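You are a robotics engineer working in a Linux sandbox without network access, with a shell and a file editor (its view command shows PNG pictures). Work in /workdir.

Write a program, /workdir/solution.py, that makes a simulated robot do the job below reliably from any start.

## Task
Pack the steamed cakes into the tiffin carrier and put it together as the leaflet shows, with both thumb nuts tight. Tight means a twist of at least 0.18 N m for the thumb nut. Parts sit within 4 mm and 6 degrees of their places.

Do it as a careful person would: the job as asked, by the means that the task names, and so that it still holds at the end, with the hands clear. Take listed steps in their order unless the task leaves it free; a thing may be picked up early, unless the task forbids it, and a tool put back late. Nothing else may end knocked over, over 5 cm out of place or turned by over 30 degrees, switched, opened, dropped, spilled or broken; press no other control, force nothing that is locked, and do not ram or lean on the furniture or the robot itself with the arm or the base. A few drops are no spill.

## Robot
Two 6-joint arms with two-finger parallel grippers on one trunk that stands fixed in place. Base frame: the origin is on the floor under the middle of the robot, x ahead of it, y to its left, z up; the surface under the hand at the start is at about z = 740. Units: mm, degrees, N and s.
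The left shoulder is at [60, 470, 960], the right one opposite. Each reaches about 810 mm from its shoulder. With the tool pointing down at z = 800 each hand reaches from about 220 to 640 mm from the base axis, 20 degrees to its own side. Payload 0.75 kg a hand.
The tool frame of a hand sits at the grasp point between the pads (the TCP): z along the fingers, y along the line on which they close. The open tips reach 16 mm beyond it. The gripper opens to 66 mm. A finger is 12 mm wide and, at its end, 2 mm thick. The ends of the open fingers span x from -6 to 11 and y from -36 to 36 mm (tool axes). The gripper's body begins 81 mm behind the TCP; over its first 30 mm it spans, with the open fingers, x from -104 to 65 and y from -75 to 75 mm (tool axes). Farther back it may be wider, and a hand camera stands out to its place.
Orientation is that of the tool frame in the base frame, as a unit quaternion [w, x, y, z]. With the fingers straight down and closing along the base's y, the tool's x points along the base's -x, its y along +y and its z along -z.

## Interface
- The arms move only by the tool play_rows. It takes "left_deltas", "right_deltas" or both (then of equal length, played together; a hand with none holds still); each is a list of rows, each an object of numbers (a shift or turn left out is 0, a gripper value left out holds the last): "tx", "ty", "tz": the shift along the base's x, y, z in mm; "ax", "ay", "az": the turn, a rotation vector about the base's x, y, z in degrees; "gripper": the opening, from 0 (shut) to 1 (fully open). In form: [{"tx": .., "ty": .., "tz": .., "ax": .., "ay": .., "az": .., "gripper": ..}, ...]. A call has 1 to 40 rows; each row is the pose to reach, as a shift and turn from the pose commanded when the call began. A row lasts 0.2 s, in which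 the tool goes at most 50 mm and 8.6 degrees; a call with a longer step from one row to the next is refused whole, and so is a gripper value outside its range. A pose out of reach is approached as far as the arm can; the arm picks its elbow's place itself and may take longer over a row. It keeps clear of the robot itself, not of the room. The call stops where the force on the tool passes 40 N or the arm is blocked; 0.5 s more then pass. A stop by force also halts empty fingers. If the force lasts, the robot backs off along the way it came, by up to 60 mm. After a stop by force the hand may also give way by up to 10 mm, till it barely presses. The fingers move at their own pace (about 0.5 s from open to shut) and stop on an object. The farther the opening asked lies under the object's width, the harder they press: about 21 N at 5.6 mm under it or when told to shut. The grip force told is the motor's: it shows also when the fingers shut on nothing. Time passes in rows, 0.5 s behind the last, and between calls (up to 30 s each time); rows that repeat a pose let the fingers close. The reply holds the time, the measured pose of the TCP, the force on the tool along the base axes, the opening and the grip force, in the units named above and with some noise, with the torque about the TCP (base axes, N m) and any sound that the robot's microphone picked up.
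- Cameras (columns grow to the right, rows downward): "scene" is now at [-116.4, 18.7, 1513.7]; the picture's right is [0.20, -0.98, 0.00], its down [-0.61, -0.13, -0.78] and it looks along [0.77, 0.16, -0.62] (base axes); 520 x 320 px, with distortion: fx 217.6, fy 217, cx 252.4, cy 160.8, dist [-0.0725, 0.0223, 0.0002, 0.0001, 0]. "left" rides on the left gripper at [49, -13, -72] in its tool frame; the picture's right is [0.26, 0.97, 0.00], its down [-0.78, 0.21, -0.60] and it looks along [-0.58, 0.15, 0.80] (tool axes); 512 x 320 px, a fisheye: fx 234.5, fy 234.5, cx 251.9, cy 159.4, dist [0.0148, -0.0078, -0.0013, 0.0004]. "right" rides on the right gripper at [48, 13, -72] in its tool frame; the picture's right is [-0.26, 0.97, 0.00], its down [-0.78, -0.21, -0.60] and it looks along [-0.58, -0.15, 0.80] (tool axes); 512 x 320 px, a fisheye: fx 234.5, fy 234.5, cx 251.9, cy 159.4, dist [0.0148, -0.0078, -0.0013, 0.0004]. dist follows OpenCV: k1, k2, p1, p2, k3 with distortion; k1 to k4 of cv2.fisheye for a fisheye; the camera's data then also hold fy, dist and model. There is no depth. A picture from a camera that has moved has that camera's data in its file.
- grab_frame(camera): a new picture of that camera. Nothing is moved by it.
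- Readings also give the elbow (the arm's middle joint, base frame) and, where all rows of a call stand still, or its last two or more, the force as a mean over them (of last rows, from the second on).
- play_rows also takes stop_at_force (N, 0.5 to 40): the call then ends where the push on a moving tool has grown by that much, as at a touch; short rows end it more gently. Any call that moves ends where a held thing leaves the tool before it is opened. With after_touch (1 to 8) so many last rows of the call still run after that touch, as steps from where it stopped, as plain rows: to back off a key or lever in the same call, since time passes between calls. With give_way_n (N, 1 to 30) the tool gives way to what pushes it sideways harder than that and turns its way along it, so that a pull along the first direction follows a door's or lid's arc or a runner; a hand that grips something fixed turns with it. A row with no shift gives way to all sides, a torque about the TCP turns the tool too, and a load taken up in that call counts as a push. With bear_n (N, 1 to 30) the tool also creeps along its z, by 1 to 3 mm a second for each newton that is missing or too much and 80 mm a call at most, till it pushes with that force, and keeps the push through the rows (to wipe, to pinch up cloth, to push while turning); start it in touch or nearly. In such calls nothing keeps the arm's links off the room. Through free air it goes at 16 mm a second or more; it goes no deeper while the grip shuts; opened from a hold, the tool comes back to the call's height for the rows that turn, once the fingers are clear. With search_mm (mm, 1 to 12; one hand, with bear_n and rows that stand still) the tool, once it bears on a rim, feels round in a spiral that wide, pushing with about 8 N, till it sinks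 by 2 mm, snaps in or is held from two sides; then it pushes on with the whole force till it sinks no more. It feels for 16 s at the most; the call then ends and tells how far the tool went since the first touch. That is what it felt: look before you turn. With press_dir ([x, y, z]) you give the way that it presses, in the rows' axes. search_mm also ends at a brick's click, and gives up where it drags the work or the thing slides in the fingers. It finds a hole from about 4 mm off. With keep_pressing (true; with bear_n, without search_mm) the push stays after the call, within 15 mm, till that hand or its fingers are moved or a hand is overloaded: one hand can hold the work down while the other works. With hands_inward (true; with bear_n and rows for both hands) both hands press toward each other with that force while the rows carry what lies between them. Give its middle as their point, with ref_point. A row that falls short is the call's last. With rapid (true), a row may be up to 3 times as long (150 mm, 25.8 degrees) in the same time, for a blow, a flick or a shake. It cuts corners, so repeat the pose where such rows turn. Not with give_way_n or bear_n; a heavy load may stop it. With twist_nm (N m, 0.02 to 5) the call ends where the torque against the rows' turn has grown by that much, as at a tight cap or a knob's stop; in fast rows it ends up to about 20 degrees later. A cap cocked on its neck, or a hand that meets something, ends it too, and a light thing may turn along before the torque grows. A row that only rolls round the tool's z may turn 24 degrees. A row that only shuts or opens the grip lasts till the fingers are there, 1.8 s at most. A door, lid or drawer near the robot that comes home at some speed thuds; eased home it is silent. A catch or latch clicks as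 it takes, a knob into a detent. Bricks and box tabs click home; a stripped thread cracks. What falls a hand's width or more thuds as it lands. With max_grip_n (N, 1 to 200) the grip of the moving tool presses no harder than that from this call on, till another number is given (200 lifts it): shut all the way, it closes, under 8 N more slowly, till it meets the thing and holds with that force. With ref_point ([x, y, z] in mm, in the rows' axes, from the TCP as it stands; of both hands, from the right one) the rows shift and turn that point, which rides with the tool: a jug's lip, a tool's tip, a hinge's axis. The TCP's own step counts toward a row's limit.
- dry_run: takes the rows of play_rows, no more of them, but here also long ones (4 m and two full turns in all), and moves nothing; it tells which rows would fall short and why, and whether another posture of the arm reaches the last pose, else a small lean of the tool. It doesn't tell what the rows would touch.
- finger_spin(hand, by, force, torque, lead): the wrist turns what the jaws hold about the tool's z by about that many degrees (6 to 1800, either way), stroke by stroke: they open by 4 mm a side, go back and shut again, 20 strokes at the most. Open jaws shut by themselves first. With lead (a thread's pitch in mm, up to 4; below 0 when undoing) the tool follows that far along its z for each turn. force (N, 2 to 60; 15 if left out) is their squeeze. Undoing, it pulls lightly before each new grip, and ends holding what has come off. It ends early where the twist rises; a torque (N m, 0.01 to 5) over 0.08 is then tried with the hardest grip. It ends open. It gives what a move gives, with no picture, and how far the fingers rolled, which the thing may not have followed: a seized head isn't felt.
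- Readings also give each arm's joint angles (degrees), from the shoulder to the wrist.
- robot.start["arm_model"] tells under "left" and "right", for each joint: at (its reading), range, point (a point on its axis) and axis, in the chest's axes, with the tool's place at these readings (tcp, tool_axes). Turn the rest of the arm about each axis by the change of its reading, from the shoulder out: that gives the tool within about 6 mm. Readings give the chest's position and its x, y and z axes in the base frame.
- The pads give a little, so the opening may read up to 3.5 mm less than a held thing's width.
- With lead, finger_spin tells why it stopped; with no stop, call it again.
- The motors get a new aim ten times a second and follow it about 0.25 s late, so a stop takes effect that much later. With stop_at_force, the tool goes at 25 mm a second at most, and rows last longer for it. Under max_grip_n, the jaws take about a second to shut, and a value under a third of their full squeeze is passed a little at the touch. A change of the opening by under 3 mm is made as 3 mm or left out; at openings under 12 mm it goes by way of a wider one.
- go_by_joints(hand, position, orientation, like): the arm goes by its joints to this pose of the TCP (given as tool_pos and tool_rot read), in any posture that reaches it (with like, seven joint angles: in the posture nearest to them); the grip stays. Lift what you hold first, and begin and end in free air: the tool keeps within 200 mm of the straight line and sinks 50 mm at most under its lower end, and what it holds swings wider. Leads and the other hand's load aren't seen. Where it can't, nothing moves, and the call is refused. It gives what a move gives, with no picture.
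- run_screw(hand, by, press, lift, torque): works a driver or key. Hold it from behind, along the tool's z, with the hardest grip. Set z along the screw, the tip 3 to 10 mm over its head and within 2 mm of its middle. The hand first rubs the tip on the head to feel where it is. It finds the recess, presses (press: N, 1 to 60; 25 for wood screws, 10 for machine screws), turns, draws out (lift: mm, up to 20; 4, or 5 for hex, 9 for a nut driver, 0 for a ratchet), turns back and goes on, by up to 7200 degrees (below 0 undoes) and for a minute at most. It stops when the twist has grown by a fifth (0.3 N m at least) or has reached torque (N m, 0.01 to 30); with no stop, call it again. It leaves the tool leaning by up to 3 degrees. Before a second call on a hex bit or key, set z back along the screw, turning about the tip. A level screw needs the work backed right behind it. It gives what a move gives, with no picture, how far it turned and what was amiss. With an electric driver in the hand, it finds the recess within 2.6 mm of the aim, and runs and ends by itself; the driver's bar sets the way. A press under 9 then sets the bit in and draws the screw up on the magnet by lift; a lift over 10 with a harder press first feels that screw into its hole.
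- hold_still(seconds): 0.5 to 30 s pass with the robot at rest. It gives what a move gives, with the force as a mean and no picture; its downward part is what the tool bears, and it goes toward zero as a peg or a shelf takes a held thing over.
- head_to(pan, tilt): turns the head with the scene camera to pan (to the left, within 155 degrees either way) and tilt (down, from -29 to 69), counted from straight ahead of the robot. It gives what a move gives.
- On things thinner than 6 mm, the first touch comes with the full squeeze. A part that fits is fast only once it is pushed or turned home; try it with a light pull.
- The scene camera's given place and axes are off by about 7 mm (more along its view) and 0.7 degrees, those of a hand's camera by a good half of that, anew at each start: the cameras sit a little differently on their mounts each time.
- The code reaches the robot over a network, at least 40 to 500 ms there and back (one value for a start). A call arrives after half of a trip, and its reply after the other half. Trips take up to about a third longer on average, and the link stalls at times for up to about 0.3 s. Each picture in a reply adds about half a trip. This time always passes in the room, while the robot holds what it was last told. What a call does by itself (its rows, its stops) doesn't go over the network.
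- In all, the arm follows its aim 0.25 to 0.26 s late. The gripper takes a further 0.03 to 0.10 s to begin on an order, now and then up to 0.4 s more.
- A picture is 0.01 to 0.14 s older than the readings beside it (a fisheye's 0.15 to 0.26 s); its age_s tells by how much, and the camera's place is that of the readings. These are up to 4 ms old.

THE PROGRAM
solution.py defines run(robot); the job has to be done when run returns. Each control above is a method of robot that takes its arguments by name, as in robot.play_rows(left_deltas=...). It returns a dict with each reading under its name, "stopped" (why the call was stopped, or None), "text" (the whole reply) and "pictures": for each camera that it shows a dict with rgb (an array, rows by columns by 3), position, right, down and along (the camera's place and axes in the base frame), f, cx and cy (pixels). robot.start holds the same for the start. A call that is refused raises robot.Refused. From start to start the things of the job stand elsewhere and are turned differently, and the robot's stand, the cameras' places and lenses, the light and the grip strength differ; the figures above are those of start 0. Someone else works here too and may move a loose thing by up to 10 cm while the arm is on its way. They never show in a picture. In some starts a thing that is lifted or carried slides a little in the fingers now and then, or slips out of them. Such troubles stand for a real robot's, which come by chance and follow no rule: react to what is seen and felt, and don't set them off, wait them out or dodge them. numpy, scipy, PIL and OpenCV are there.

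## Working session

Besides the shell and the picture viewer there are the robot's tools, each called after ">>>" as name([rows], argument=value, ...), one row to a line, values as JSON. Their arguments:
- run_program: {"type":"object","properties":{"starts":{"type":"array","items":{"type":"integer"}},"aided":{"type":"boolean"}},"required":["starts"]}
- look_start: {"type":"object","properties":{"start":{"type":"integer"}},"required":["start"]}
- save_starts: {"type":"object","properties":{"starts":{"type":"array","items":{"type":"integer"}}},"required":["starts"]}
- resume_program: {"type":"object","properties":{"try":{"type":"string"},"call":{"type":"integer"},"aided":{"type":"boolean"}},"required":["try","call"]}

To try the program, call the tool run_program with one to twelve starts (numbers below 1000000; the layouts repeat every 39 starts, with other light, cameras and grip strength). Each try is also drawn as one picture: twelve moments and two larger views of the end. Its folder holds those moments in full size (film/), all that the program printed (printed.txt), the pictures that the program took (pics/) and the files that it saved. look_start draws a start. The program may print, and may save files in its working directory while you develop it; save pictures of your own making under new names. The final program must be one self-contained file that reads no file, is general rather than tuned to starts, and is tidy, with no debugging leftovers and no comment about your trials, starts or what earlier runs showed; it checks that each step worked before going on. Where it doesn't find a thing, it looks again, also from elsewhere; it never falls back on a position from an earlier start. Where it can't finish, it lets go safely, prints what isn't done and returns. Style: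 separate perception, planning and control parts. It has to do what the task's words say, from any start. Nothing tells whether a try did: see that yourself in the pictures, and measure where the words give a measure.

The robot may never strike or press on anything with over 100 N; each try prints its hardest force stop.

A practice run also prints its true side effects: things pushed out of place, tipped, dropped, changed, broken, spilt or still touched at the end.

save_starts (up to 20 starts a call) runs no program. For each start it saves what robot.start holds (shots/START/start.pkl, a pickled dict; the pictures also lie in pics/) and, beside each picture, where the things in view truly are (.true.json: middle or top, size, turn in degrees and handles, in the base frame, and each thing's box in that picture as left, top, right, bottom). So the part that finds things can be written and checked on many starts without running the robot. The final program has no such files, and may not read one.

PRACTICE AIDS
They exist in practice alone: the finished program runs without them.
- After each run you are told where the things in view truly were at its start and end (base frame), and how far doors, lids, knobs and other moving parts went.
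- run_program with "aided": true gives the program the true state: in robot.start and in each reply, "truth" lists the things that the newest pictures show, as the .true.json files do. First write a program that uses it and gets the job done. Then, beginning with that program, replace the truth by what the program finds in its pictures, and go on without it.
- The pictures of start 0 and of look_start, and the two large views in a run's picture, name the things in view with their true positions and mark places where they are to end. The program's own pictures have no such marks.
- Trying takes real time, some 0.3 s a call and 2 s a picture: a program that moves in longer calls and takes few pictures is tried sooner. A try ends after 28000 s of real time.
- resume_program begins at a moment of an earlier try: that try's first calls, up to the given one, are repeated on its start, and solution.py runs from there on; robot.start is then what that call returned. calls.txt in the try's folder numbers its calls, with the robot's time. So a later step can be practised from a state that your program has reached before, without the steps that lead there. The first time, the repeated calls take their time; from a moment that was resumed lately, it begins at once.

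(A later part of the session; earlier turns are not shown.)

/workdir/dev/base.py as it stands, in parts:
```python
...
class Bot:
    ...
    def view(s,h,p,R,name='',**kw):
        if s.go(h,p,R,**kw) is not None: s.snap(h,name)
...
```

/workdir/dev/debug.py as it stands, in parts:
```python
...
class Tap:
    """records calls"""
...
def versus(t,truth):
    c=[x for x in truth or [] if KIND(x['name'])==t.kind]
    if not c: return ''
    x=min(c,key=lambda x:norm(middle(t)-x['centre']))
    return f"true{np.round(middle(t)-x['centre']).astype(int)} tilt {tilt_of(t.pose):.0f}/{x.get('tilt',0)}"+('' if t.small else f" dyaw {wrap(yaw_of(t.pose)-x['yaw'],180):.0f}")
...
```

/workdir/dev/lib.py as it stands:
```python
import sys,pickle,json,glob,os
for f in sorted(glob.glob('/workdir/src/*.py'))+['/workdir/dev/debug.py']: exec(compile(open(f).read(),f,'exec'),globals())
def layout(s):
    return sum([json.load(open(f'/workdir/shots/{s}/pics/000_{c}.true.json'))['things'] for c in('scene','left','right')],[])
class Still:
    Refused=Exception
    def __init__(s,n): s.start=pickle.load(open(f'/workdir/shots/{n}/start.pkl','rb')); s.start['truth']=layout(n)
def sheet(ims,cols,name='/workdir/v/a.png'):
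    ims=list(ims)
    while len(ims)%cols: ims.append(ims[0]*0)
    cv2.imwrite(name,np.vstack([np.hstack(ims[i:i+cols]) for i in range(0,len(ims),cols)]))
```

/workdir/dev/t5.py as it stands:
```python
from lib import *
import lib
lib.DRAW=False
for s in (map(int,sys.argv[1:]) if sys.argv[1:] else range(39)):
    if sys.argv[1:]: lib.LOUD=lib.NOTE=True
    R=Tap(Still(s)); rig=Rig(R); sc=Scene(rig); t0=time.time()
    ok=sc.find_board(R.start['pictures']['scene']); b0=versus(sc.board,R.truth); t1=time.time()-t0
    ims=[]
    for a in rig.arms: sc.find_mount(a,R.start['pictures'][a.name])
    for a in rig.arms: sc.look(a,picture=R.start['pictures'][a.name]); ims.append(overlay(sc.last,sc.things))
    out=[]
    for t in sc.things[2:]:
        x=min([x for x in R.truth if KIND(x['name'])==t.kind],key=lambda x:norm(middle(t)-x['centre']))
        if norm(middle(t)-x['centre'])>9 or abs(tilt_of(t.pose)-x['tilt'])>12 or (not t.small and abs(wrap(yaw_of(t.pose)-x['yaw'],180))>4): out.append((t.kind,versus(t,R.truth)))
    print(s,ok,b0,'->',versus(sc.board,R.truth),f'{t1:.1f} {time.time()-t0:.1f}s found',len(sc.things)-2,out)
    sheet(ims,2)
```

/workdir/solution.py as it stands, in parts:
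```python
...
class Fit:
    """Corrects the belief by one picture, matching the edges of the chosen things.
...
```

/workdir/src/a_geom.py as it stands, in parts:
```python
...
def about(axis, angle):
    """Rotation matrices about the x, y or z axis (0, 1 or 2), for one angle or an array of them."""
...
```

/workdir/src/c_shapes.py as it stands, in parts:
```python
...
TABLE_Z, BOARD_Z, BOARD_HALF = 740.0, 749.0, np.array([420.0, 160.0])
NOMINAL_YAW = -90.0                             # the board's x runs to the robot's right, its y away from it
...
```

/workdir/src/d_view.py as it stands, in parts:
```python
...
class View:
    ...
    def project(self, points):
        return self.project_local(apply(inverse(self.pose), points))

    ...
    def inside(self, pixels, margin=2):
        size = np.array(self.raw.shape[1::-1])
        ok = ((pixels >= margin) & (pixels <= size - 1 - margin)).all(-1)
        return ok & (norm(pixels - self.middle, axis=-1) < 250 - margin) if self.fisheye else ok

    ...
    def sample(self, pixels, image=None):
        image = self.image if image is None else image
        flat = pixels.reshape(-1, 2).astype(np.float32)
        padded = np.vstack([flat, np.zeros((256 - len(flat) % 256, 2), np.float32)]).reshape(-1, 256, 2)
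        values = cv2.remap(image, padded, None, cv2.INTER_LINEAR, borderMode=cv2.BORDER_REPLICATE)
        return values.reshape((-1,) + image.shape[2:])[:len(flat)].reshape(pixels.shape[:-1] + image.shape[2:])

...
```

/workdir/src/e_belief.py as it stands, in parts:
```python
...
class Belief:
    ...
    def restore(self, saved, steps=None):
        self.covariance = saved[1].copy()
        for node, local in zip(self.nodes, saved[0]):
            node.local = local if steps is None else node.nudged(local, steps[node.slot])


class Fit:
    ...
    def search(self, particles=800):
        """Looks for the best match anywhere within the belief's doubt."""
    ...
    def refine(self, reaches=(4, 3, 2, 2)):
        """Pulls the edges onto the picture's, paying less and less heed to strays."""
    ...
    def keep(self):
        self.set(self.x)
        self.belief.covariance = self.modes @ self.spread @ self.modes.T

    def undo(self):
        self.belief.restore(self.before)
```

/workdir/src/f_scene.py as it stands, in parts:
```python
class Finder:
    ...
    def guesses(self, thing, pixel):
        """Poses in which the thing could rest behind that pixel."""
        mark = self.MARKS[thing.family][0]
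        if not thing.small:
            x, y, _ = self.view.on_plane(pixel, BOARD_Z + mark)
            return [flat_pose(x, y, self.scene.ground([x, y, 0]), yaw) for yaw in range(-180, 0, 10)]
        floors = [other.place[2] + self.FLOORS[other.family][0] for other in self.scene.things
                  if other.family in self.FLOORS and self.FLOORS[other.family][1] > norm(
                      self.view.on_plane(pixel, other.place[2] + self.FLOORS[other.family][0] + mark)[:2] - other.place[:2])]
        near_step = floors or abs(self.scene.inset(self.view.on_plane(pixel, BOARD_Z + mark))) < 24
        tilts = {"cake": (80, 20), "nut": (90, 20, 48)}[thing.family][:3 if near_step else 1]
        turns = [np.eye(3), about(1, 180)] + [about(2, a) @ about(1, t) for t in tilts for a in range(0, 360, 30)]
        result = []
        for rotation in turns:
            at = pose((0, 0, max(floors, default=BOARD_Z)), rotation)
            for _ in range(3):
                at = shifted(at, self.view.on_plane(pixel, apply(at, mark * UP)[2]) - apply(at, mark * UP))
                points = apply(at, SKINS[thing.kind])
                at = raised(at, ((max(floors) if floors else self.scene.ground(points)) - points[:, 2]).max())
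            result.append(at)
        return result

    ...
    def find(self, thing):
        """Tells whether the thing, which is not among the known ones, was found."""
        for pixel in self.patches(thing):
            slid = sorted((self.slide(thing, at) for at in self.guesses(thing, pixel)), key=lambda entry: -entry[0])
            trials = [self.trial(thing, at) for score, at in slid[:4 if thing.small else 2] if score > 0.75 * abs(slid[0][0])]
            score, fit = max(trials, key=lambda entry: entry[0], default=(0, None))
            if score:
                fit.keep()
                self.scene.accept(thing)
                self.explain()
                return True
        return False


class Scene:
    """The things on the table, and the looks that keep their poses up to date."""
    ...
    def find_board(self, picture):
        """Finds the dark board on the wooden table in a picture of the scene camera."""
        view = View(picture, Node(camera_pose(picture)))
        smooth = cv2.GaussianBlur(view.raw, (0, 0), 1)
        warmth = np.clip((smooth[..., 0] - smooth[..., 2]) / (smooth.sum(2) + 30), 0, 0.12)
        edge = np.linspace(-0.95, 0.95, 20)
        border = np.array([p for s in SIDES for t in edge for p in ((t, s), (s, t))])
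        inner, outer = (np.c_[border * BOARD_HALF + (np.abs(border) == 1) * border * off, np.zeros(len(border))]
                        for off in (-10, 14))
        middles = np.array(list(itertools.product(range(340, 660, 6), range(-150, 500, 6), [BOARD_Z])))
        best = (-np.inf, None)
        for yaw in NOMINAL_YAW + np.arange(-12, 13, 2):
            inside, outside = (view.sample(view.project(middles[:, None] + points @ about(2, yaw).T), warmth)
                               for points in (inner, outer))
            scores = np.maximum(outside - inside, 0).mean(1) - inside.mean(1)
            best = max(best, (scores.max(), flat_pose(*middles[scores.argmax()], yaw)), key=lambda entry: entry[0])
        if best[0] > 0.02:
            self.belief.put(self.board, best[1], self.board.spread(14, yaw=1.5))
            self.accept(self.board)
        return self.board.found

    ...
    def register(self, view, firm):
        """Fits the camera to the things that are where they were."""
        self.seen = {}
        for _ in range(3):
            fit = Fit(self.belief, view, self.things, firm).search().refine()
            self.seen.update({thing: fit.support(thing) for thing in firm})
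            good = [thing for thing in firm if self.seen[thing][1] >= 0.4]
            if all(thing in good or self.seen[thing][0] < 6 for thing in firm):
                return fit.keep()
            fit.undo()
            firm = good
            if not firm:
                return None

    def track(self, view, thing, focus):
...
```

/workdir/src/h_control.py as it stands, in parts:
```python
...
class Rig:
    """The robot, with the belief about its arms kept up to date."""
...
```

```bash
cd /workdir && python - <<'EOF'
p='/workdir/src/f_scene.py'; s=open(p).read()
s=s.replace('''        warmth = np.clip((smooth[..., 0] - smooth[..., 2]) / (smooth.sum(2) + 30), 0, 0.12)
''','''        warmth = (smooth[..., 0] - smooth[..., 2]) / (smooth.sum(2) + 30)
''')
s=s.replace('''            scores = np.maximum(outside - inside, 0).mean(1) - inside.mean(1)
''','''            scores = (np.clip(outside - inside, 0, 0.1) * (np.abs(inside) < 0.09) - np.clip(np.abs(inside) - 0.05, 0, 0.1)).mean(1)
''')
s=s.replace('''        for _ in range(3):
            fit = Fit(self.belief, view, self.things, firm).search().refine()''','''        for _ in range(3):
            if not firm:
                return
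            fit = Fit(self.belief, view, self.things, firm).search().refine()''')
s=s.replace('''                return fit.keep()
            fit.undo()
            firm = good
            if not firm:
                return None
''','''                fit.keep()
                return
            fit.undo()
            firm = good
''')
s=s.replace('''                return fit.keep()
            self.belief.restore(before)''','''                fit.keep()
                return
            self.belief.restore(before)''')
open(p,'w').write(s)
EOF
cd dev && python t5.py | cut -c1-330
```

```text
0 True true[1 1 5] tilt 0/0 dyaw 0 -> true[1 7 5] tilt 0/0 dyaw 1 0.9 7.6s found 10 [('brown cake', 'true[4 8 0] tilt 0/0')]
1 True true[11  1  5] tilt 0/0 dyaw 0 -> true[-2 -3  5] tilt 0/0 dyaw 0 0.9 5.2s found 9 [('brown cake', 'true[-161 -248    5] tilt 81/19')]
2 True true[-21  17   5] tilt 0/0 dyaw 0 -> true[ 4 -2  5] tilt 0/0 dyaw -1 0.9 10.1s found 11 [('pink pan', 'true[10  0  0] tilt 0/0 dyaw -1'), ('brown cake', 'true[129 238  -4] tilt 70/0'), ('green cake', 'true[13  4  0] tilt 0/0')]
3 True true[12  9  5] tilt 0/0 dyaw -1 -> true[ 7 11  5] tilt 0/0 dyaw -1 0.9 6.7s found 9 [('frame', 'true[7 8 0] tilt 0/0 dyaw -1'), ('cover', 'true[ 5 10  0] tilt 0/0 dyaw -1'), ('pink pan', 'true[ 8 11  0] tilt 0/0 dyaw -0'), ('handle', 'true[ 7 10  0] tilt 0/0 dyaw -1'), ('green cake', 'true[-1 12  6] tilt 15/0'), ('brown c
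4 True true[-6  3  5] tilt 0/0 dyaw -1 -> true[-1  0  5] tilt 0/0 dyaw -0 0.8 8.0s found 12 []
5 True true[-11  -5   5] tilt 0/0 dyaw 0 -> true[ 2 -2  5] tilt 0/0 dyaw -1 0.8 5.3s found 10 [('brown cake', 'true[-280 -146   -4] tilt 75/0')]
6 True true[ 4 -9  5] tilt 0/0 dyaw 0 -> true[5 1 5] tilt 0/0 dyaw -1 0.9 7.6s found 9 [('nut', 'true[190 -87   7] tilt 85/0')]
7 True true[9 7 5] tilt 0/0 dyaw 0 -> true[5 6 5] tilt 0/0 dyaw -0 0.9 5.9s found 10 [('brown cake', 'true[-245 -180   -2] tilt 75/20'), ('nut', 'true[187 -99   6] tilt 91/0')]
8 True true[17 17  5] tilt 0/0 dyaw 0 -> true[ 0 10  5] tilt 0/0 dyaw 0 1.0 6.2s found 11 [('green pan', 'true[-1 10  0] tilt 0/0 dyaw -0'), ('green cake', 'true[-4 11  0] tilt 0/0'), ('brown cake', 'true[1 9 0] tilt 0/0'), ('pink cake', 'true[ 0 11  5] tilt 21/0'), ('green cake', 'true[1 9 0] tilt 0/0')]
9 True true[   5 -287    5] tilt 0/0 dyaw 2 -> true[   7 -275    5] tilt 0/0 dyaw 3 0.8 6.4s found 8 [('frame', 'true[50 21  0] tilt 0/0 dyaw 2'), ('handle', 'true[43  9  0] tilt 0/0 dyaw 5'), ('green cake', 'true[9 1 0] tilt 0/0'), ('brown cake', 'true[10  3  0] tilt 0/0'), ('pink cake', 'true[10 -2  0] tilt 0/0'), ('nut', 'tru
10 True true[16  4  5] tilt 0/0 dyaw 0 -> true[-1 -1  5] tilt 0/0 dyaw 1 0.8 8.9s found 11 []
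11 True true[   6 -270    5] tilt 0/0 dyaw 1 -> true[  -1 -258    5] tilt 0/0 dyaw 0 0.8 5.9s found 9 []
12 True true[3 8 5] tilt 0/0 dyaw -2 -> true[2 2 5] tilt 0/0 dyaw -1 1.0 9.1s found 12 []
13 True true[3 3 5] tilt 0/0 dyaw 0 -> true[ 1 -6  5] tilt 0/0 dyaw -1 0.9 6.2s found 10 [('frame', 'true[  2 -10   0] tilt 0/0 dyaw -1'), ('yellow pan', 'true[ -5 -10   0] tilt 0/0 dyaw -2'), ('pink pan', 'true[ 8 -4  0] tilt 0/0 dyaw -1'), ('green cake', 'true[-8 -7  0] tilt 0/0'), ('brown cake', 'true[-8 -9  0] tilt 0/0')]
14 True true[  -3 -273    5] tilt 0/0 dyaw 0 -> true[  -6 -246    5] tilt 0/0 dyaw -1 0.8 11.6s found 8 [('yellow pan', 'true[-5 -8  0] tilt 0/0 dyaw -1'), ('pink pan', 'true[ 7 -2 -9] tilt 0/0 dyaw -1'), ('green cake', 'true[  1 -12   2] tilt 79/0'), ('brown cake', 'true[-10  -9   0] tilt 0/0')]
15 True true[  -3 -281    5] tilt 0/0 dyaw 2 -> true[   7 -262    5] tilt 0/0 dyaw 1 0.8 7.7s found 9 [('pink pan', 'true[-2  7 -9] tilt 0/0 dyaw 1'), ('green cake', 'true[11 -1  0] tilt 0/0')]
16 True true[  11 -286    5] tilt 0/0 dyaw 3 -> true[ -13 -266    5] tilt 0/0 dyaw 1 0.8 5.5s found 7 [('cover', 'true[  3 -26   0] tilt 0/0 dyaw -3'), ('green cake', 'true[ -4 -34   0] tilt 0/0'), ('brown cake', 'true[ -1 271   2] tilt 80/0'), ('pink cake', 'true[ -3 -27   0] tilt 0/0'), ('nut', 'true[ -2 -11   1] tilt 46/48')]
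17 True true[ 9 19  5] tilt 0/0 dyaw -1 -> true[5 6 5] tilt 0/0 dyaw -1 0.9 4.9s found 8 [('green cake', 'true[10  5  0] tilt 0/0')]
18 True true[7 5 5] tilt 0/0 dyaw 0 -> true[-1 15  5] tilt 0/0 dyaw 1 0.9 7.8s found 10 [('frame', 'true[ 3 14  0] tilt 0/0 dyaw 1'), ('cover', 'true[ 6 13  0] tilt 0/0 dyaw 1'), ('pink pan', 'true[ 2 13  0] tilt 0/0 dyaw 1'), ('handle', 'true[ 4 13  0] tilt 0/0 dyaw 1'), ('green cake', 'true[-1 14  0] tilt 0/0'), ('brown cake',
19 True true[3 7 5] tilt 0/0 dyaw 0 -> true[2 0 5] tilt 0/0 dyaw -0 0.8 6.2s found 11 [('pink cake', 'true[  5 -10   5] tilt 0/17')]
20 True true[5 9 5] tilt 0/0 dyaw 2 -> true[4 2 5] tilt 0/0 dyaw 1 0.8 7.8s found 9 [('brown cake', 'true[12  3  0] tilt 0/0'), ('pink cake', 'true[11  1  0] tilt 0/0'), ('green cake', 'true[11  3  0] tilt 0/0'), ('nut', 'true[ 7 -1  1] tilt 13/0')]
21 True true[-4  0  5] tilt 0/0 dyaw -1 -> true[ 1 -3  5] tilt 0/0 dyaw -0 0.8 5.6s found 11 []
22 True true[16 -6  5] tilt 0/0 dyaw -2 -> true[ 5 -2  5] tilt 0/0 dyaw -1 0.8 6.4s found 10 [('pink pan', 'true[9 2 0] tilt 0/0 dyaw -1')]
23 True true[ 7 -1  5] tilt 0/0 dyaw 0 -> true[ 4 -1  5] tilt 0/0 dyaw -0 0.9 8.2s found 11 []
24 True true[ 11 -13   5] tilt 0/0 dyaw 0 -> true[ 1 -4  5] tilt 0/0 dyaw -1 0.7 6.2s found 7 [('nut', 'true[ 2  0 -1] tilt 51/90')]
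25 True true[-1  0  5] tilt 0/0 dyaw 1 -> true[4 4 5] tilt 0/0 dyaw -0 0.8 4.4s found 9 []
26 True true[16  4  5] tilt 0/0 dyaw 1 -> true[1 5 5] tilt 0/0 dyaw 1 0.7 7.2s found 12 [('brown cake', 'true[180 312  -9] tilt 0/0'), ('pink cake', 'true[7 8 4] tilt 23/19'), ('brown cake', 'true[173 332  -7] tilt 80/0')]
27 True true[-3 -3  5] tilt 0/0 dyaw 2 -> true[2 9 5] tilt 0/0 dyaw 1 0.8 7.3s found 8 [('frame', 'true[ 3 10  0] tilt 0/0 dyaw 1'), ('cover', 'true[9 7 0] tilt 0/0 dyaw 1'), ('green cake', 'true[11  9  0] tilt 0/0'), ('brown cake', 'true[13 11  0] tilt 0/0'), ('pink cake', 'true[12  7  3] tilt 15/0')]
28 True true[ 9 -4  5] tilt 0/0 dyaw 0 -> true[ 2 -3  5] tilt 0/0 dyaw -1 0.8 6.1s found 9 [('green cake', 'true[-9 -4  0] tilt 0/0'), ('brown cake', 'true[-9 -6  0] tilt 0/0'), ('nut', 'true[ 2  0 -1] tilt 51/90')]
29 True true[  7 -20   5] tilt 0/0 dyaw -1 -> true[ 7 -9  5] tilt 0/0 dyaw -2 0.8 4.4s found 8 [('frame', 'true[  6 -13   0] tilt 0/0 dyaw -2'), ('handle', 'true[ 7 -8  0] tilt 0/0 dyaw -2'), ('green cake', 'true[-10  -8   0] tilt 0/0'), ('brown cake', 'true[-13 -11   0] tilt 0/0'), ('pink cake', 'true[-9 -6  0] tilt 0/0'), ('nu
30 True true[  9 -11   5] tilt 0/0 dyaw 0 -> true[3 3 5] tilt 0/0 dyaw 1 0.8 6.9s found 12 [('brown cake', 'true[170 258  -6] tilt 76/0'), ('brown cake', 'true[168 165  -9] tilt 85/0'), ('nut', 'true[215 -82   6] tilt 89/0')]
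31 True true[-1  3  5] tilt 0/0 dyaw 0 -> true[4 4 5] tilt 0/0 dyaw -0 0.8 6.4s found 10 [('nut', 'true[ 1  3 -1] tilt 51/90')]
32 True true[ 4 11  5] tilt 0/0 dyaw 1 -> true[-2  4  5] tilt 0/0 dyaw 1 0.8 6.8s found 10 []
33 True true[16 -1  5] tilt 0/0 dyaw 0 -> true[2 0 5] tilt 0/0 dyaw 1 1.0 6.3s found 10 []
34 True true[  -7 -275    5] tilt 0/0 dyaw 0 -> true[  -2 -244    5] tilt 0/0 dyaw -2 1.0 8.4s found 7 [('frame', 'true[  5 -14   0] tilt 0/0 dyaw -2'), ('handle', 'true[  4 -11   0] tilt 0/0 dyaw -2'), ('green cake', 'true[ -7 -13   0] tilt 0/0'), ('brown cake', 'true[ -6 -17   0] tilt 0/0'), ('pink cake', 'true[ -7 -11   0] ti
35 True true[  -5 -275    5] tilt 0/0 dyaw 2 -> true[   7 -266    5] tilt 0/0 dyaw 0 0.9 10.9s found 10 [('pink pan', 'true[ 8  5 -9] tilt 0/0 dyaw -0')]
36 True true[ 17 -17   5] tilt 0/0 dyaw 0 -> true[ 6 -6  5] tilt 0/0 dyaw -2 1.0 7.0s found 11 [('frame', 'true[ 6 -7  0] tilt 0/0 dyaw -2'), ('pink pan', 'true[12 -4  0] tilt 0/0 dyaw -2'), ('green cake', 'true[14 -4  0] tilt 0/0'), ('nut', 'true[ 9 -2  0] tilt 0/0')]
37 True true[ 5 13  5] tilt 0/0 dyaw 0 -> true[3 4 5] tilt 0/0 dyaw -1 1.0 9.3s found 8 [('green cake', 'true[11  7  0] tilt 0/0'), ('green cake', 'true[-7  4  5] tilt 9/0')]
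38 True true[ 1 17  5] tilt 0/0 dyaw 0 -> true[-7  6  5] tilt 0/0 dyaw 0 1.0 9.9s found 9 [('green pan', 'true[-7  6  0] tilt 0/0 dyaw 0'), ('pink pan', 'true[-10   3   0] tilt 0/0 dyaw 0')]
```

```bash
cd /workdir && python - <<'EOF'
import cv2,numpy as np
ims=[]
for s in (9,14,16,35):
    im=cv2.imread(f'shots/{s}/pics/000_scene.png')[110:300,90:450]; f=cv2.GaussianBlur(im.astype(np.float32),(0,0),1)
    w=(f[...,2]-f[...,0])/(f.sum(2)+30); w=np.clip(128+w*600,0,255).astype(np.uint8)
    ims.append(cv2.resize(np.hstack([im,np.dstack([w]*3)]),None,fx=2,fy=2))
cv2.imwrite('v/a.png',np.vstack(ims))
EOF
```

```text
(no output)
```

View /workdir/v/a.png

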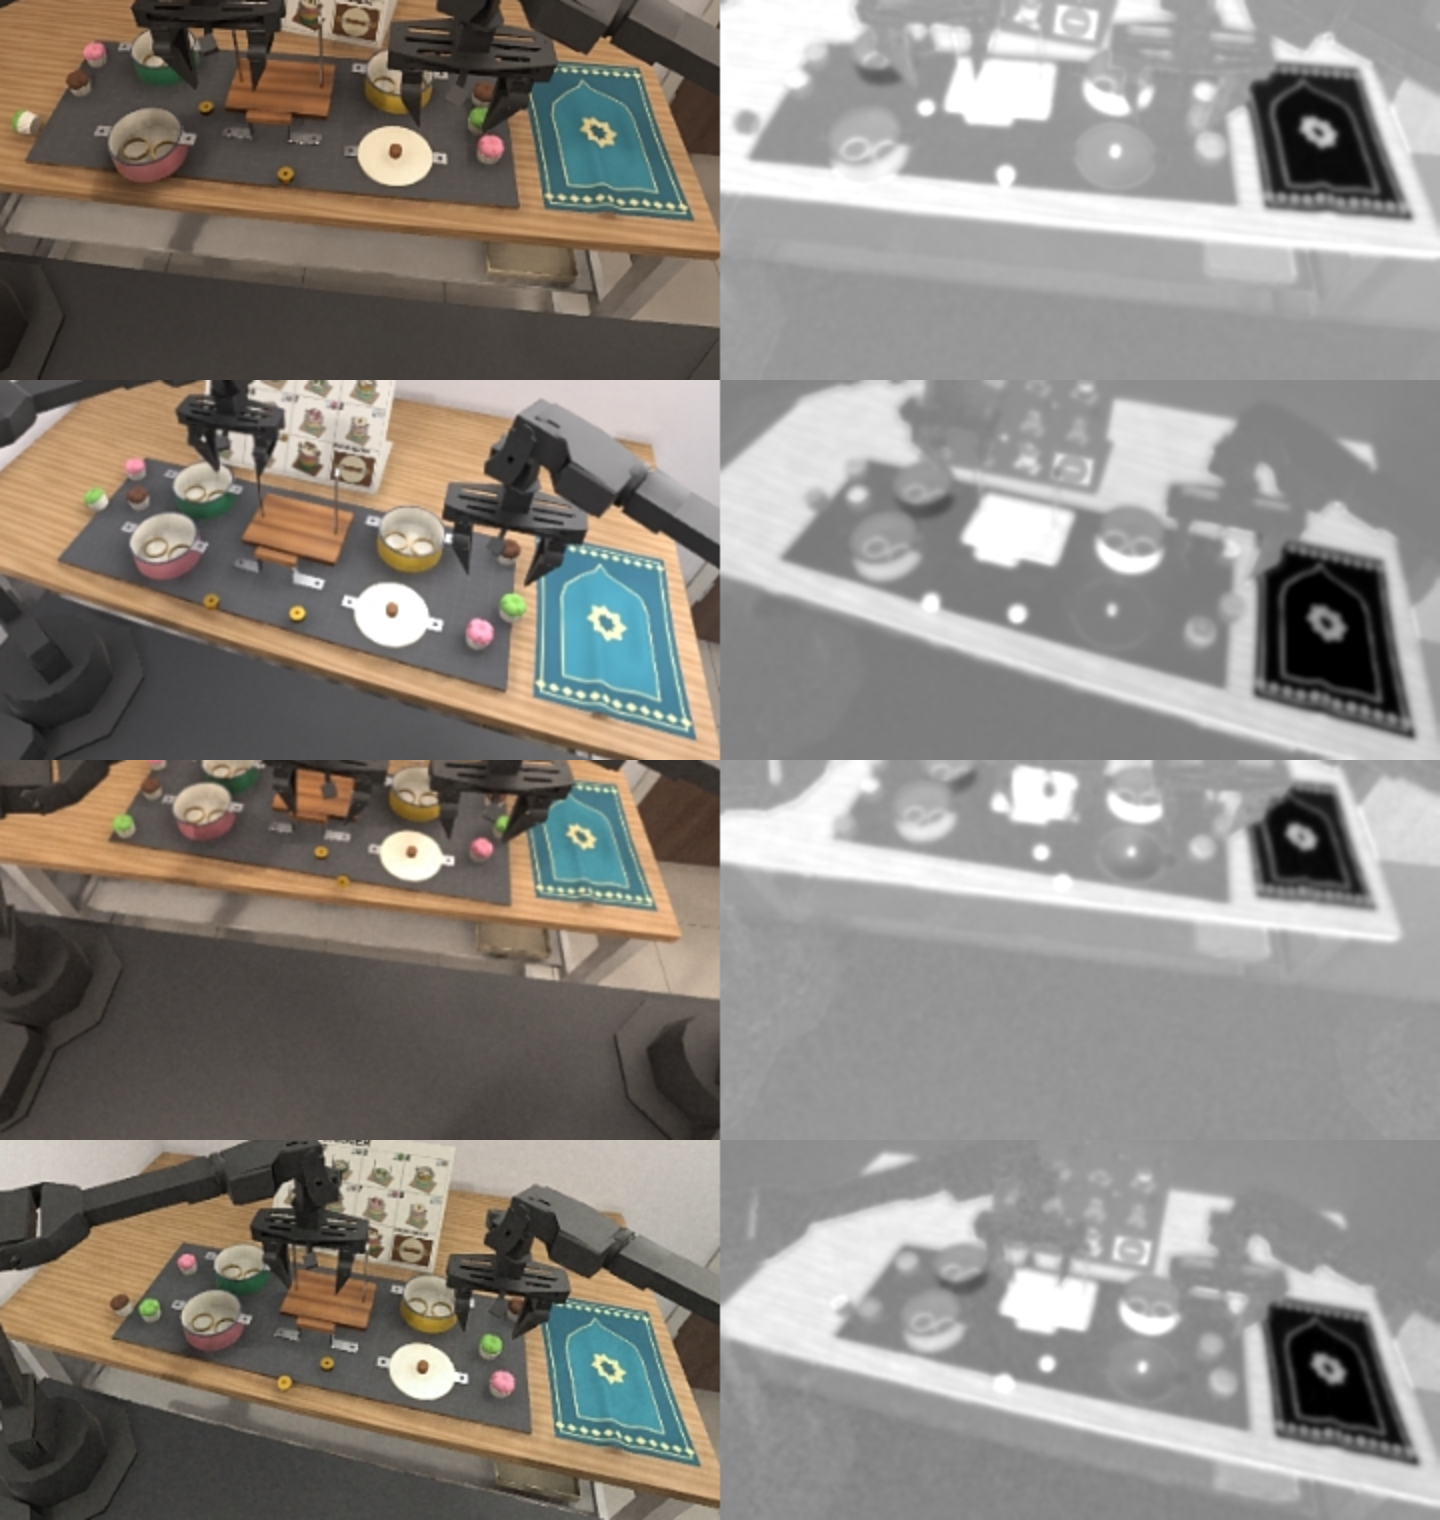

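```bash
cd /workdir && python - <<'EOF'
p='/workdir/src/f_scene.py'; s=open(p).read()
i=s.index("        inner, outer = (np.c_[border"); j=s.index("            best = max(best")
s=s[:i]+'''        rings = [np.c_[border * BOARD_HALF + (np.abs(border) == 1) * border * off, np.zeros(len(border))]
                 for off in (14, -10, -50)]
        middles = np.array(list(itertools.product(range(340, 660, 7), range(-150, 500, 7), [BOARD_Z])))
        best = (-np.inf, None)
        for yaw in NOMINAL_YAW + np.arange(-12, 13, 2):
            outside, inside, within = (view.sample(view.project(middles[:, None] + ring @ about(2, yaw).T), warmth)
                                       for ring in rings)
            scores = (np.clip(outside - inside, 0, 0.1) - np.clip(-within - 0.07, 0, 0.2)).mean(1)
'''+s[j:]
open(p,'w').write(s)
EOF
cd dev && cat > t6.py <<'EOF'
from lib import *
for s in range(39):
    R=Tap(Still(s)); rig=Rig(R); sc=Scene(rig); ok=sc.find_board(R.start['pictures']['scene']); print(s,ok,versus(sc.board,R.truth),end=' | ')
EOF
python t6.py | sed 's/tilt 0\/0//g; s/True true//g'; echo; python t5.py 1 2 5 6 26 30 24| grep -v False | grep -E "brown|nut|^[0-9]" | cut -c1-200
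```

```text
0 [6 1 5]  dyaw 0 | 1 [12  1  5]  dyaw 0 | 2 [-21  17   5]  dyaw 0 | 3 [11  9  5]  dyaw -1 | 4 [-2  6  5]  dyaw -1 | 5 [-15  -6   5]  dyaw 0 | 6 [11 -8  5]  dyaw 2 | 7 [7 8 5]  dyaw 0 | 8 [19 17  5]  dyaw 0 | 9 [ -2 -13   5]  dyaw 0 | 10 [16  4  5]  dyaw 0 | 11 [-1  3  5]  dyaw 1 | 12 [ 2 10  5]  dyaw -2 | 13 [7 2 5]  dyaw 2 | 14 [ 0 -1  5]  dyaw 0 | 15 [-14  -6   5]  dyaw 0 | 16 [ -2 -13   5]  dyaw -1 | 17 [ 9 23  5]  dyaw -1 | 18 [6 3 5]  dyaw 0 | 19 [0 8 5]  dyaw 0 | 20 [3 7 5]  dyaw 2 | 21 [ 0 -1  5]  dyaw -1 | 22 [18 -4  5]  dyaw -2 | 23 [ 6 -4  5]  dyaw 0 | 24 [ 12 -14   5]  dyaw 0 | 25 [-2  0  5]  dyaw 1 | 26 [11  4  5]  dyaw -1 | 27 [-7 -5  5]  dyaw 2 | 28 [15  0  5]  dyaw 0 | 29 [  8 -19   5]  dyaw -1 | 30 [  7 -13   5]  dyaw 0 | 31 [5 2 5]  dyaw 0 | 32 [-2  6  5]  dyaw 1 | 33 [19  1  5]  dyaw 0 | 34 [-9 -6  5]  dyaw 0 | 35 [-22   1   5]  dyaw 0 | 36 [ 15 -16   5]  dyaw 0 | 37 [-2 15  5]  dyaw 0 | 38 [ 6 17  5]  dyaw 0 | 
       trial brown cake [380.7 381.4 766. ] tilt 80>81 n 41 share 0.56 shown 0.75 own 249 mis 1.2 gain 2.5 True
       trial brown cake [376.1 388.1 763.8] tilt 80>79 n 37 share 0.59 shown 0.80 own 231 mis 1.2 gain 2.1 True
       trial nut [427.4 141.3 749. ] tilt 0>0 n 27 share 1.00 shown 1.00 own 231 mis 3.8 gain 4.1 True
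     FOUND brown cake [380.7 381.2 765.9] yaw -148.6 tilt 81.3 true[-161 -249    5] tilt 81/19
     FOUND nut [427.4 141.3 749. ] yaw 0.0 tilt 0.0 true[-3 -6  0] tilt 0/0
       trial brown cake [ 644.7 -216.9  749. ] tilt 0>0 n 63 share 0.97 shown 1.00 own 277 mis 0.4 gain 5.2 True
       trial brown cake [ 635.9 -212.7  755.8] tilt 20>4 n 65 share 0.95 shown 1.00 own 271 mis 0.4 gain 4.9 True
       trial brown cake [ 639.2 -212.   754.7] tilt 20>5 n 65 share 0.97 shown 1.00 own 281 mis 0.4 gain 4.9 True
       trial brown cake [ 633.6 -217.5  755.8] tilt 20>4 n 67 share 0.96 shown 1.00 own 259 mis 0.4 gain 4.8 True
       trial nut [375.5 107.4 743.2] tilt 20>19 n 33 share 0.76 shown 1.00 own 246 mis 0.7 gain 6.0 True
       trial nut [370.9 102.  745. ] tilt 0>0 n 32 share 0.69 shown 1.00 own 232 mis 0.6 gain 5.1 True
       trial nut [376.5 104.9 742.1] tilt 20>20 n 32 share 0.81 shown 1.00 own 215 mis 0.4 gain 6.1 True
       trial nut [373.8 107.8 744. ] tilt 20>16 n 33 share 0.67 shown 1.00 own 257 mis 0.8 gain 5.6 True
     FOUND brown cake [ 644.6 -216.9  749. ] yaw 0.0 tilt 0.0 true[ 1 -4  0] tilt 0/0
     FOUND nut [376.5 104.9 742.1] yaw -179.4 tilt 19.9 true[-2 -5  0] tilt 20/21
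1 True true[12  1  5] tilt 0/0 dyaw 0 -> true[-2 -4  5] tilt 0/0 dyaw 0 1.0 5.5s found 9 [('brown cake', 'true[-161 -248    5] tilt 81/19')]
       trial brown cake [654.4 -73.4 757.6] tilt 80>70 n 37 share 0.57 shown 0.70 own 110 mis 3.1 gain 4.2 True
       trial nut [307.2  84.3 749. ] tilt 0>0 n 42 share 0.98 shown 1.00 own 307 mis 0.2 gain 7.4 True
       trial nut [307.8  87.4 750.7] tilt 20>14 n 48 share 1.00 shown 1.00 own 318 mis 0.2 gain 7.5 True
       trial nut [307.1  87.4 750.7] tilt 20>14 n 50 share 1.00 shown 1.00 own 320 mis 0.2 gain 7.5 True
       trial nut [310.9  85.6 750.9] tilt 20>17 n 43 share 0.98 shown 1.00 own 307 mis 0.2 gain 7.1 True
       trial nut [308.1  43.5 749. ] tilt 0>0 n 44 share 1.00 shown 1.00 own 310 mis 0.2 gain 7.4 True
       trial nut [309.5  46.5 750.8] tilt 20>14 n 44 share 0.91 shown 1.00 own 322 mis 0.2 gain 7.5 True
       trial nut [311.4  45.3 751.1] tilt 20>16 n 42 share 0.93 shown 1.00 own 322 mis 0.2 gain 7.3 True
       trial nut [304.8  45.2 751.2] tilt 20>16 n 42 share 0.98 shown 1.00 own 316 mis 0.2 gain 6.9 True
     FOUND brown cake [654.4 -73.8 757.6] yaw 76.9 tilt 69.8 true[128 237  -4] tilt 70/0
     FOUND nut [307.2  84.3 749. ] yaw 0.0 tilt 0.0 true[4 1 0] tilt 0/0
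     FOUND nut [308.1  43.5 749. ] yaw 0.0 tilt 0.0 true[3 1 0] tilt 0/0
       trial brown cake [ 529.5 -299.6  749. ] tilt 0>0 n 66 share 0.94 shown 1.00 own 325 mis 0.2 gain 6.2 True
     FOUND brown cake [ 529.5 -299.6  749. ] yaw 0.0 tilt 0.0 true[-5 -5  0] tilt 0/0
2 True true[-21  17   5] tilt 0/0 dyaw 0 -> true[ 4 -2  5] tilt 0/0 dyaw -1 1.0 10.4s found 11 [('pink pan', 'true[10  0  0] tilt 0/0 dyaw -1'), ('brown cake', 'true[129 238  -4] tilt 70/0'), ('green 
       trial brown cake [306.1 420.9 740. ] tilt 0>0 n 34 share 0.85 shown 0.86 own 271 mis 1.1 gain 1.7 True
       trial brown cake [330.9 435.4 758.5] tilt 80>78 n 36 share 0.64 shown 0.84 own 227 mis 0.9 gain 2.4 True
       trial nut [381.9 146.6 749. ] tilt 0>0 n 30 share 0.90 shown 1.00 own 258 mis 0.5 gain 6.6 True
       trial nut [382.2 147.7 763.7] tilt 180>180 n 26 share 0.92 shown 1.00 own 310 mis 2.2 gain 5.5 True
       trial nut [333.9 208.6 746.7] tilt 48>49 n 25 share 0.88 shown 1.00 own 316 mis 1.0 gain 6.6 True
       trial nut [326.5 216.1 746.9] tilt 48>50 n 24 share 0.83 shown 1.00 own 316 mis 1.1 gain 6.4 True
       trial nut [333.4 211.8 746.6] tilt 48>50 n 25 share 0.88 shown 1.00 own 328 mis 0.9 gain 6.5 True
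       trial nut [329.8 215.4 746.7] tilt 48>48 n 24 share 0.83 shown 1.00 own 315 mis 1.1 gain 6.3 True
     FOUND brown cake [330.8 435.1 758.4] yaw -154.0 tilt 77.8 true[-280 -144   -6] tilt 78/0
     FOUND nut [381.8 146.6 749. ] yaw 0.0 tilt 0.0 true[2 0 0] tilt 0/0
     FOUND nut [333.9 208.6 746.7] yaw -179.6 tilt 49.0 true[2 0 1] tilt 49/49
       trial brown cake [ 594.3 -231.5  749. ] tilt 0>0 n 54 share 0.93 shown 1.00 own 274 mis 0.3 gain 5.2 True
       trial brown cake [ 586.4 -225.3  755.6] tilt 20>11 n 56 share 0.91 shown 1.00 own 259 mis 0.3 gain 5.0 True
       trial brown cake [ 590.3 -224.2  755. ] tilt 20>12 n 56 share 0.88 shown 1.00 own 265 mis 0.4 gain 5.0 True
       trial brown cake [ 583.  -226.5  756. ] tilt 20>11 n 55 share 0.85 shown 1.00 own 247 mis 0.3 gain 4.9 True
     FOUND brown cake [ 594.3 -231.5  749. ] yaw -0.0 tilt 0.0 true[-3 -4  0] tilt 0/0
5 True true[-15  -6   5] tilt 0/0 dyaw 0 -> true[ 2 -2  5] tilt 0/0 dyaw -1 0.9 5.7s found 10 [('brown cake', 'true[-280 -144   -6] tilt 78/0')]
       trial nut [416.8 269.8 749. ] tilt 0>0 n 31 share 1.00 shown 1.00 own 233 mis 0.3 gain 6.6 True
       trial nut [419.  270.7 763.5] tilt 180>177 n 26 share 0.88 shown 1.00 own 318 mis 1.7 gain 5.8 True
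       trial nut [410.8 259.1 761.5] tilt 90>93 n 27 share 0.89 shown 1.00 own 313 mis 1.4 gain 6.0 True
       trial nut [406.5 263.4 761.5] tilt 90>94 n 25 share 0.80 shown 1.00 own 320 mis 1.4 gain 5.9 True
     FOUND nut [416.8 269.8 749. ] yaw 0.0 tilt 0.0 true[1 7 0] tilt 0/0
       trial brown cake [ 640.  -152.7  749. ] tilt 0>0 n 56 share 0.98 shown 1.00 own 271 mis 0.8 gain 5.1 True
       trial nut [425.4 121.6 749. ] tilt 0>0 n 28 share 0.96 shown 1.00 own 238 mis 0.7 gain 6.0 True
       trial nut [427.5 124.8 763.9] tilt 180>176 n 25 share 0.76 shown 1.00 own 298 mis 1.7 gain 6.0 True
       trial nut [418.8 111.5 761.7] tilt 90>92 n 23 share 0.87 shown 1.00 own 309 mis 1.6 gain 6.0 True
       trial nut [428.9 128.  761.5] tilt 90>87 n 22 share 0.86 shown 1.00 own 300 mis 1.6 gain 6.1 True
     FOUND brown cake [ 640.  -152.6  749. ] yaw 0.0 tilt 0.0 true[11 12  0] tilt 0/0
     FOUND nut [425.4 121.6 749. ] yaw 0.0 tilt 0.0 true[3 7 0] tilt 0/0
6 True true[11 -8  5] tilt 0/0 dyaw 2 -> true[ 3 11  5] tilt 0/0 dyaw 1 0.9 7.6s found 9 [('frame', 'true[ 3 11  0] tilt 0/0 dyaw 1'), ('cover', 'true[7 8 0] tilt 0/0 dyaw 1'), ('yellow pan', 'true[ 8
       trial brown cake [752.7  54.4 758.6] tilt 80>70 n 35 share 0.60 shown 0.76 own 149 mis 1.2 gain 4.1 True
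       trial brown cake [730.7  43.  758.1] tilt 80>79 n 29 share 0.55 shown 0.73 own 93 mis 1.8 gain 3.5 True
       trial nut [362.2 184.6 749. ] tilt 0>0 n 39 share 0.95 shown 1.00 own 286 mis 0.3 gain 6.9 True
       trial nut [364.9 184.9 750.6] tilt 20>13 n 39 share 0.95 shown 1.00 own 302 mis 0.3 gain 6.9 True
       trial nut [361.2 190.4 755.5] tilt 48>45 n 33 share 0.76 shown 1.00 own 343 mis 1.1 gain 6.4 True
       trial nut [365.2 190.2 755.7] tilt 48>49 n 33 share 0.76 shown 1.00 own 355 mis 1.1 gain 6.4 True
       trial nut [364.4  69.1 749. ] tilt 0>0 n 42 share 0.93 shown 1.00 own 313 mis 2.8 gain 5.1 True
       trial nut [367.9  69.1 751.5] tilt 20>15 n 50 share 1.00 shown 1.00 own 332 mis 2.9 gain 5.3 True
       trial nut [367.9  70.1 751.2] tilt 20>15 n 45 share 1.00 shown 1.00 own 339 mis 2.8 gain 5.3 True
       trial nut [367.9  67.9 751.2] tilt 20>15 n 45 share 1.00 shown 1.00 own 337 mis 2.8 gain 5.4 True
     FOUND brown cake [752.6  54.8 758.4] yaw -73.6 tilt 70.4 true[183 300  -3] tilt 70/0
     FOUND brown cake [730.7  43.  758.1] yaw 73.6 tilt 79.5 true[168 323  -6] tilt 79/0
     FOUND nut [362.1 184.7 749. ] yaw 0.0 tilt 0.0 true[3 1 0] tilt 0/0
     FOUND nut [364.4  69.1 749. ] yaw 0.0 tilt 0.0 true[1 0 0] tilt 0/0
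26 True true[11  4  5] tilt 0/0 dyaw -1 -> true[3 0 5] tilt 0/0 dyaw -0 1.0 8.5s found 12 [('green cake', 'true[8 5 0] tilt 0/0'), ('brown cake', 'true[183 301  -3] tilt 70/0'), ('pink cake', 'true[-1
       trial brown cake [712.7  82.6 757.5] tilt 80>76 n 41 share 0.61 shown 1.00 own 149 mis 1.9 gain 5.5 True
       trial brown cake [710.5 -46.4 757.1] tilt 80>78 n 27 share 0.78 shown 0.83 own 148 mis 2.8 gain 4.3 True
       trial brown cake [695.7 -40.9 757.2] tilt 80>75 n 38 share 0.61 shown 0.90 own 113 mis 2.8 gain 4.2 True
       trial nut [304.5 102.9 749. ] tilt 0>0 n 46 share 1.00 shown 1.00 own 312 mis 0.2 gain 7.4 True
       trial nut [307.3 101.  751. ] tilt 20>14 n 38 share 0.87 shown 1.00 own 312 mis 0.2 gain 7.0 True
       trial nut [307.6 103.3 750.9] tilt 20>14 n 39 share 0.87 shown 1.00 own 301 mis 0.2 gain 7.1 True
       trial nut [306.1  99.9 751.1] tilt 20>14 n 39 share 0.95 shown 1.00 own 310 mis 0.2 gain 6.9 True
       trial nut [512.8  31.3 762.3] tilt 90>87 n 18 share 0.56 shown 0.91 own 262 mis 1.3 gain 6.5 True
     FOUND brown cake [712.6  82.6 757.5] yaw -80.0 tilt 75.6 true[170 259  -6] tilt 76/0
     FOUND brown cake [710.5 -46.6 757.1] yaw 84.8 tilt 77.7 true[170 167  -7] tilt 78/0
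     FOUND nut [304.4 103.2 749. ] yaw 0.0 tilt 0.0 true[4 1 0] tilt 0/0
     FOUND nut [512.8  31.3 762.3] yaw -58.3 tilt 87.5 true[213 -78   7] tilt 87/0
  [0] t=0 look 2.6s BAD [('brown cake', 36, 0.36)]
30 True true[  7 -13   5] tilt 0/0 dyaw 0 -> true[3 3 5] tilt 0/0 dyaw 1 0.9 8.2s found 12 [('brown cake', 'true[170 259  -6] tilt 76/0'), ('brown cake', 'true[170 166  -7] tilt 78/0'), ('nut', 'true[
       trial nut [364.1 236.7 746.6] tilt 48>51 n 23 share 0.83 shown 1.00 own 308 mis 2.0 gain 5.6 True
       trial nut [372.7 243.8 746.6] tilt 48>50 n 22 share 0.91 shown 1.00 own 311 mis 2.7 gain 4.6 True
       trial nut [364.8 239.8 746.5] tilt 48>52 n 21 share 0.81 shown 1.00 own 286 mis 2.1 gain 5.4 True
       trial nut [364.7 233.8 746.6] tilt 48>50 n 22 share 0.77 shown 1.00 own 323 mis 2.2 gain 5.5 True
       trial nut [414.8 182.5 749. ] tilt 0>0 n 28 share 0.96 shown 1.00 own 245 mis 3.3 gain 4.5 True
     FOUND nut [372.7 244.1 746.6] yaw -93.5 tilt 50.3 true[ 3 -1 -1] tilt 50/90
     FOUND nut [414.8 182.5 749. ] yaw 0.0 tilt 0.0 true[ 0 -3  0] tilt 0/0
       trial brown cake [ 647.8 -188.1  749. ] tilt 0>0 n 58 share 0.97 shown 1.00 own 260 mis 0.4 gain 5.2 True
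       trial brown cake [ 639.2 -183.6  755. ] tilt 20>6 n 57 share 0.96 shown 1.00 own 252 mis 0.3 gain 5.0 True
       trial brown cake [ 642.  -181.7  754.5] tilt 20>11 n 55 share 0.85 shown 1.00 own 269 mis 0.4 gain 4.8 True
       trial brown cake [ 645.3 -182.1  754.1] tilt 20>12 n 59 share 0.92 shown 1.00 own 268 mis 0.5 gain 4.9 True
     FOUND brown cake [ 647.8 -188.1  749. ] yaw 0.0 tilt 0.0 true[-2 -6  0] tilt 0/0
24 True true[ 12 -14   5] tilt 0/0 dyaw 0 -> true[ 1 -4  5] tilt 0/0 dyaw -1 1.0 7.5s found 7 [('nut', 'true[ 2  0 -1] tilt 50/90')]
```

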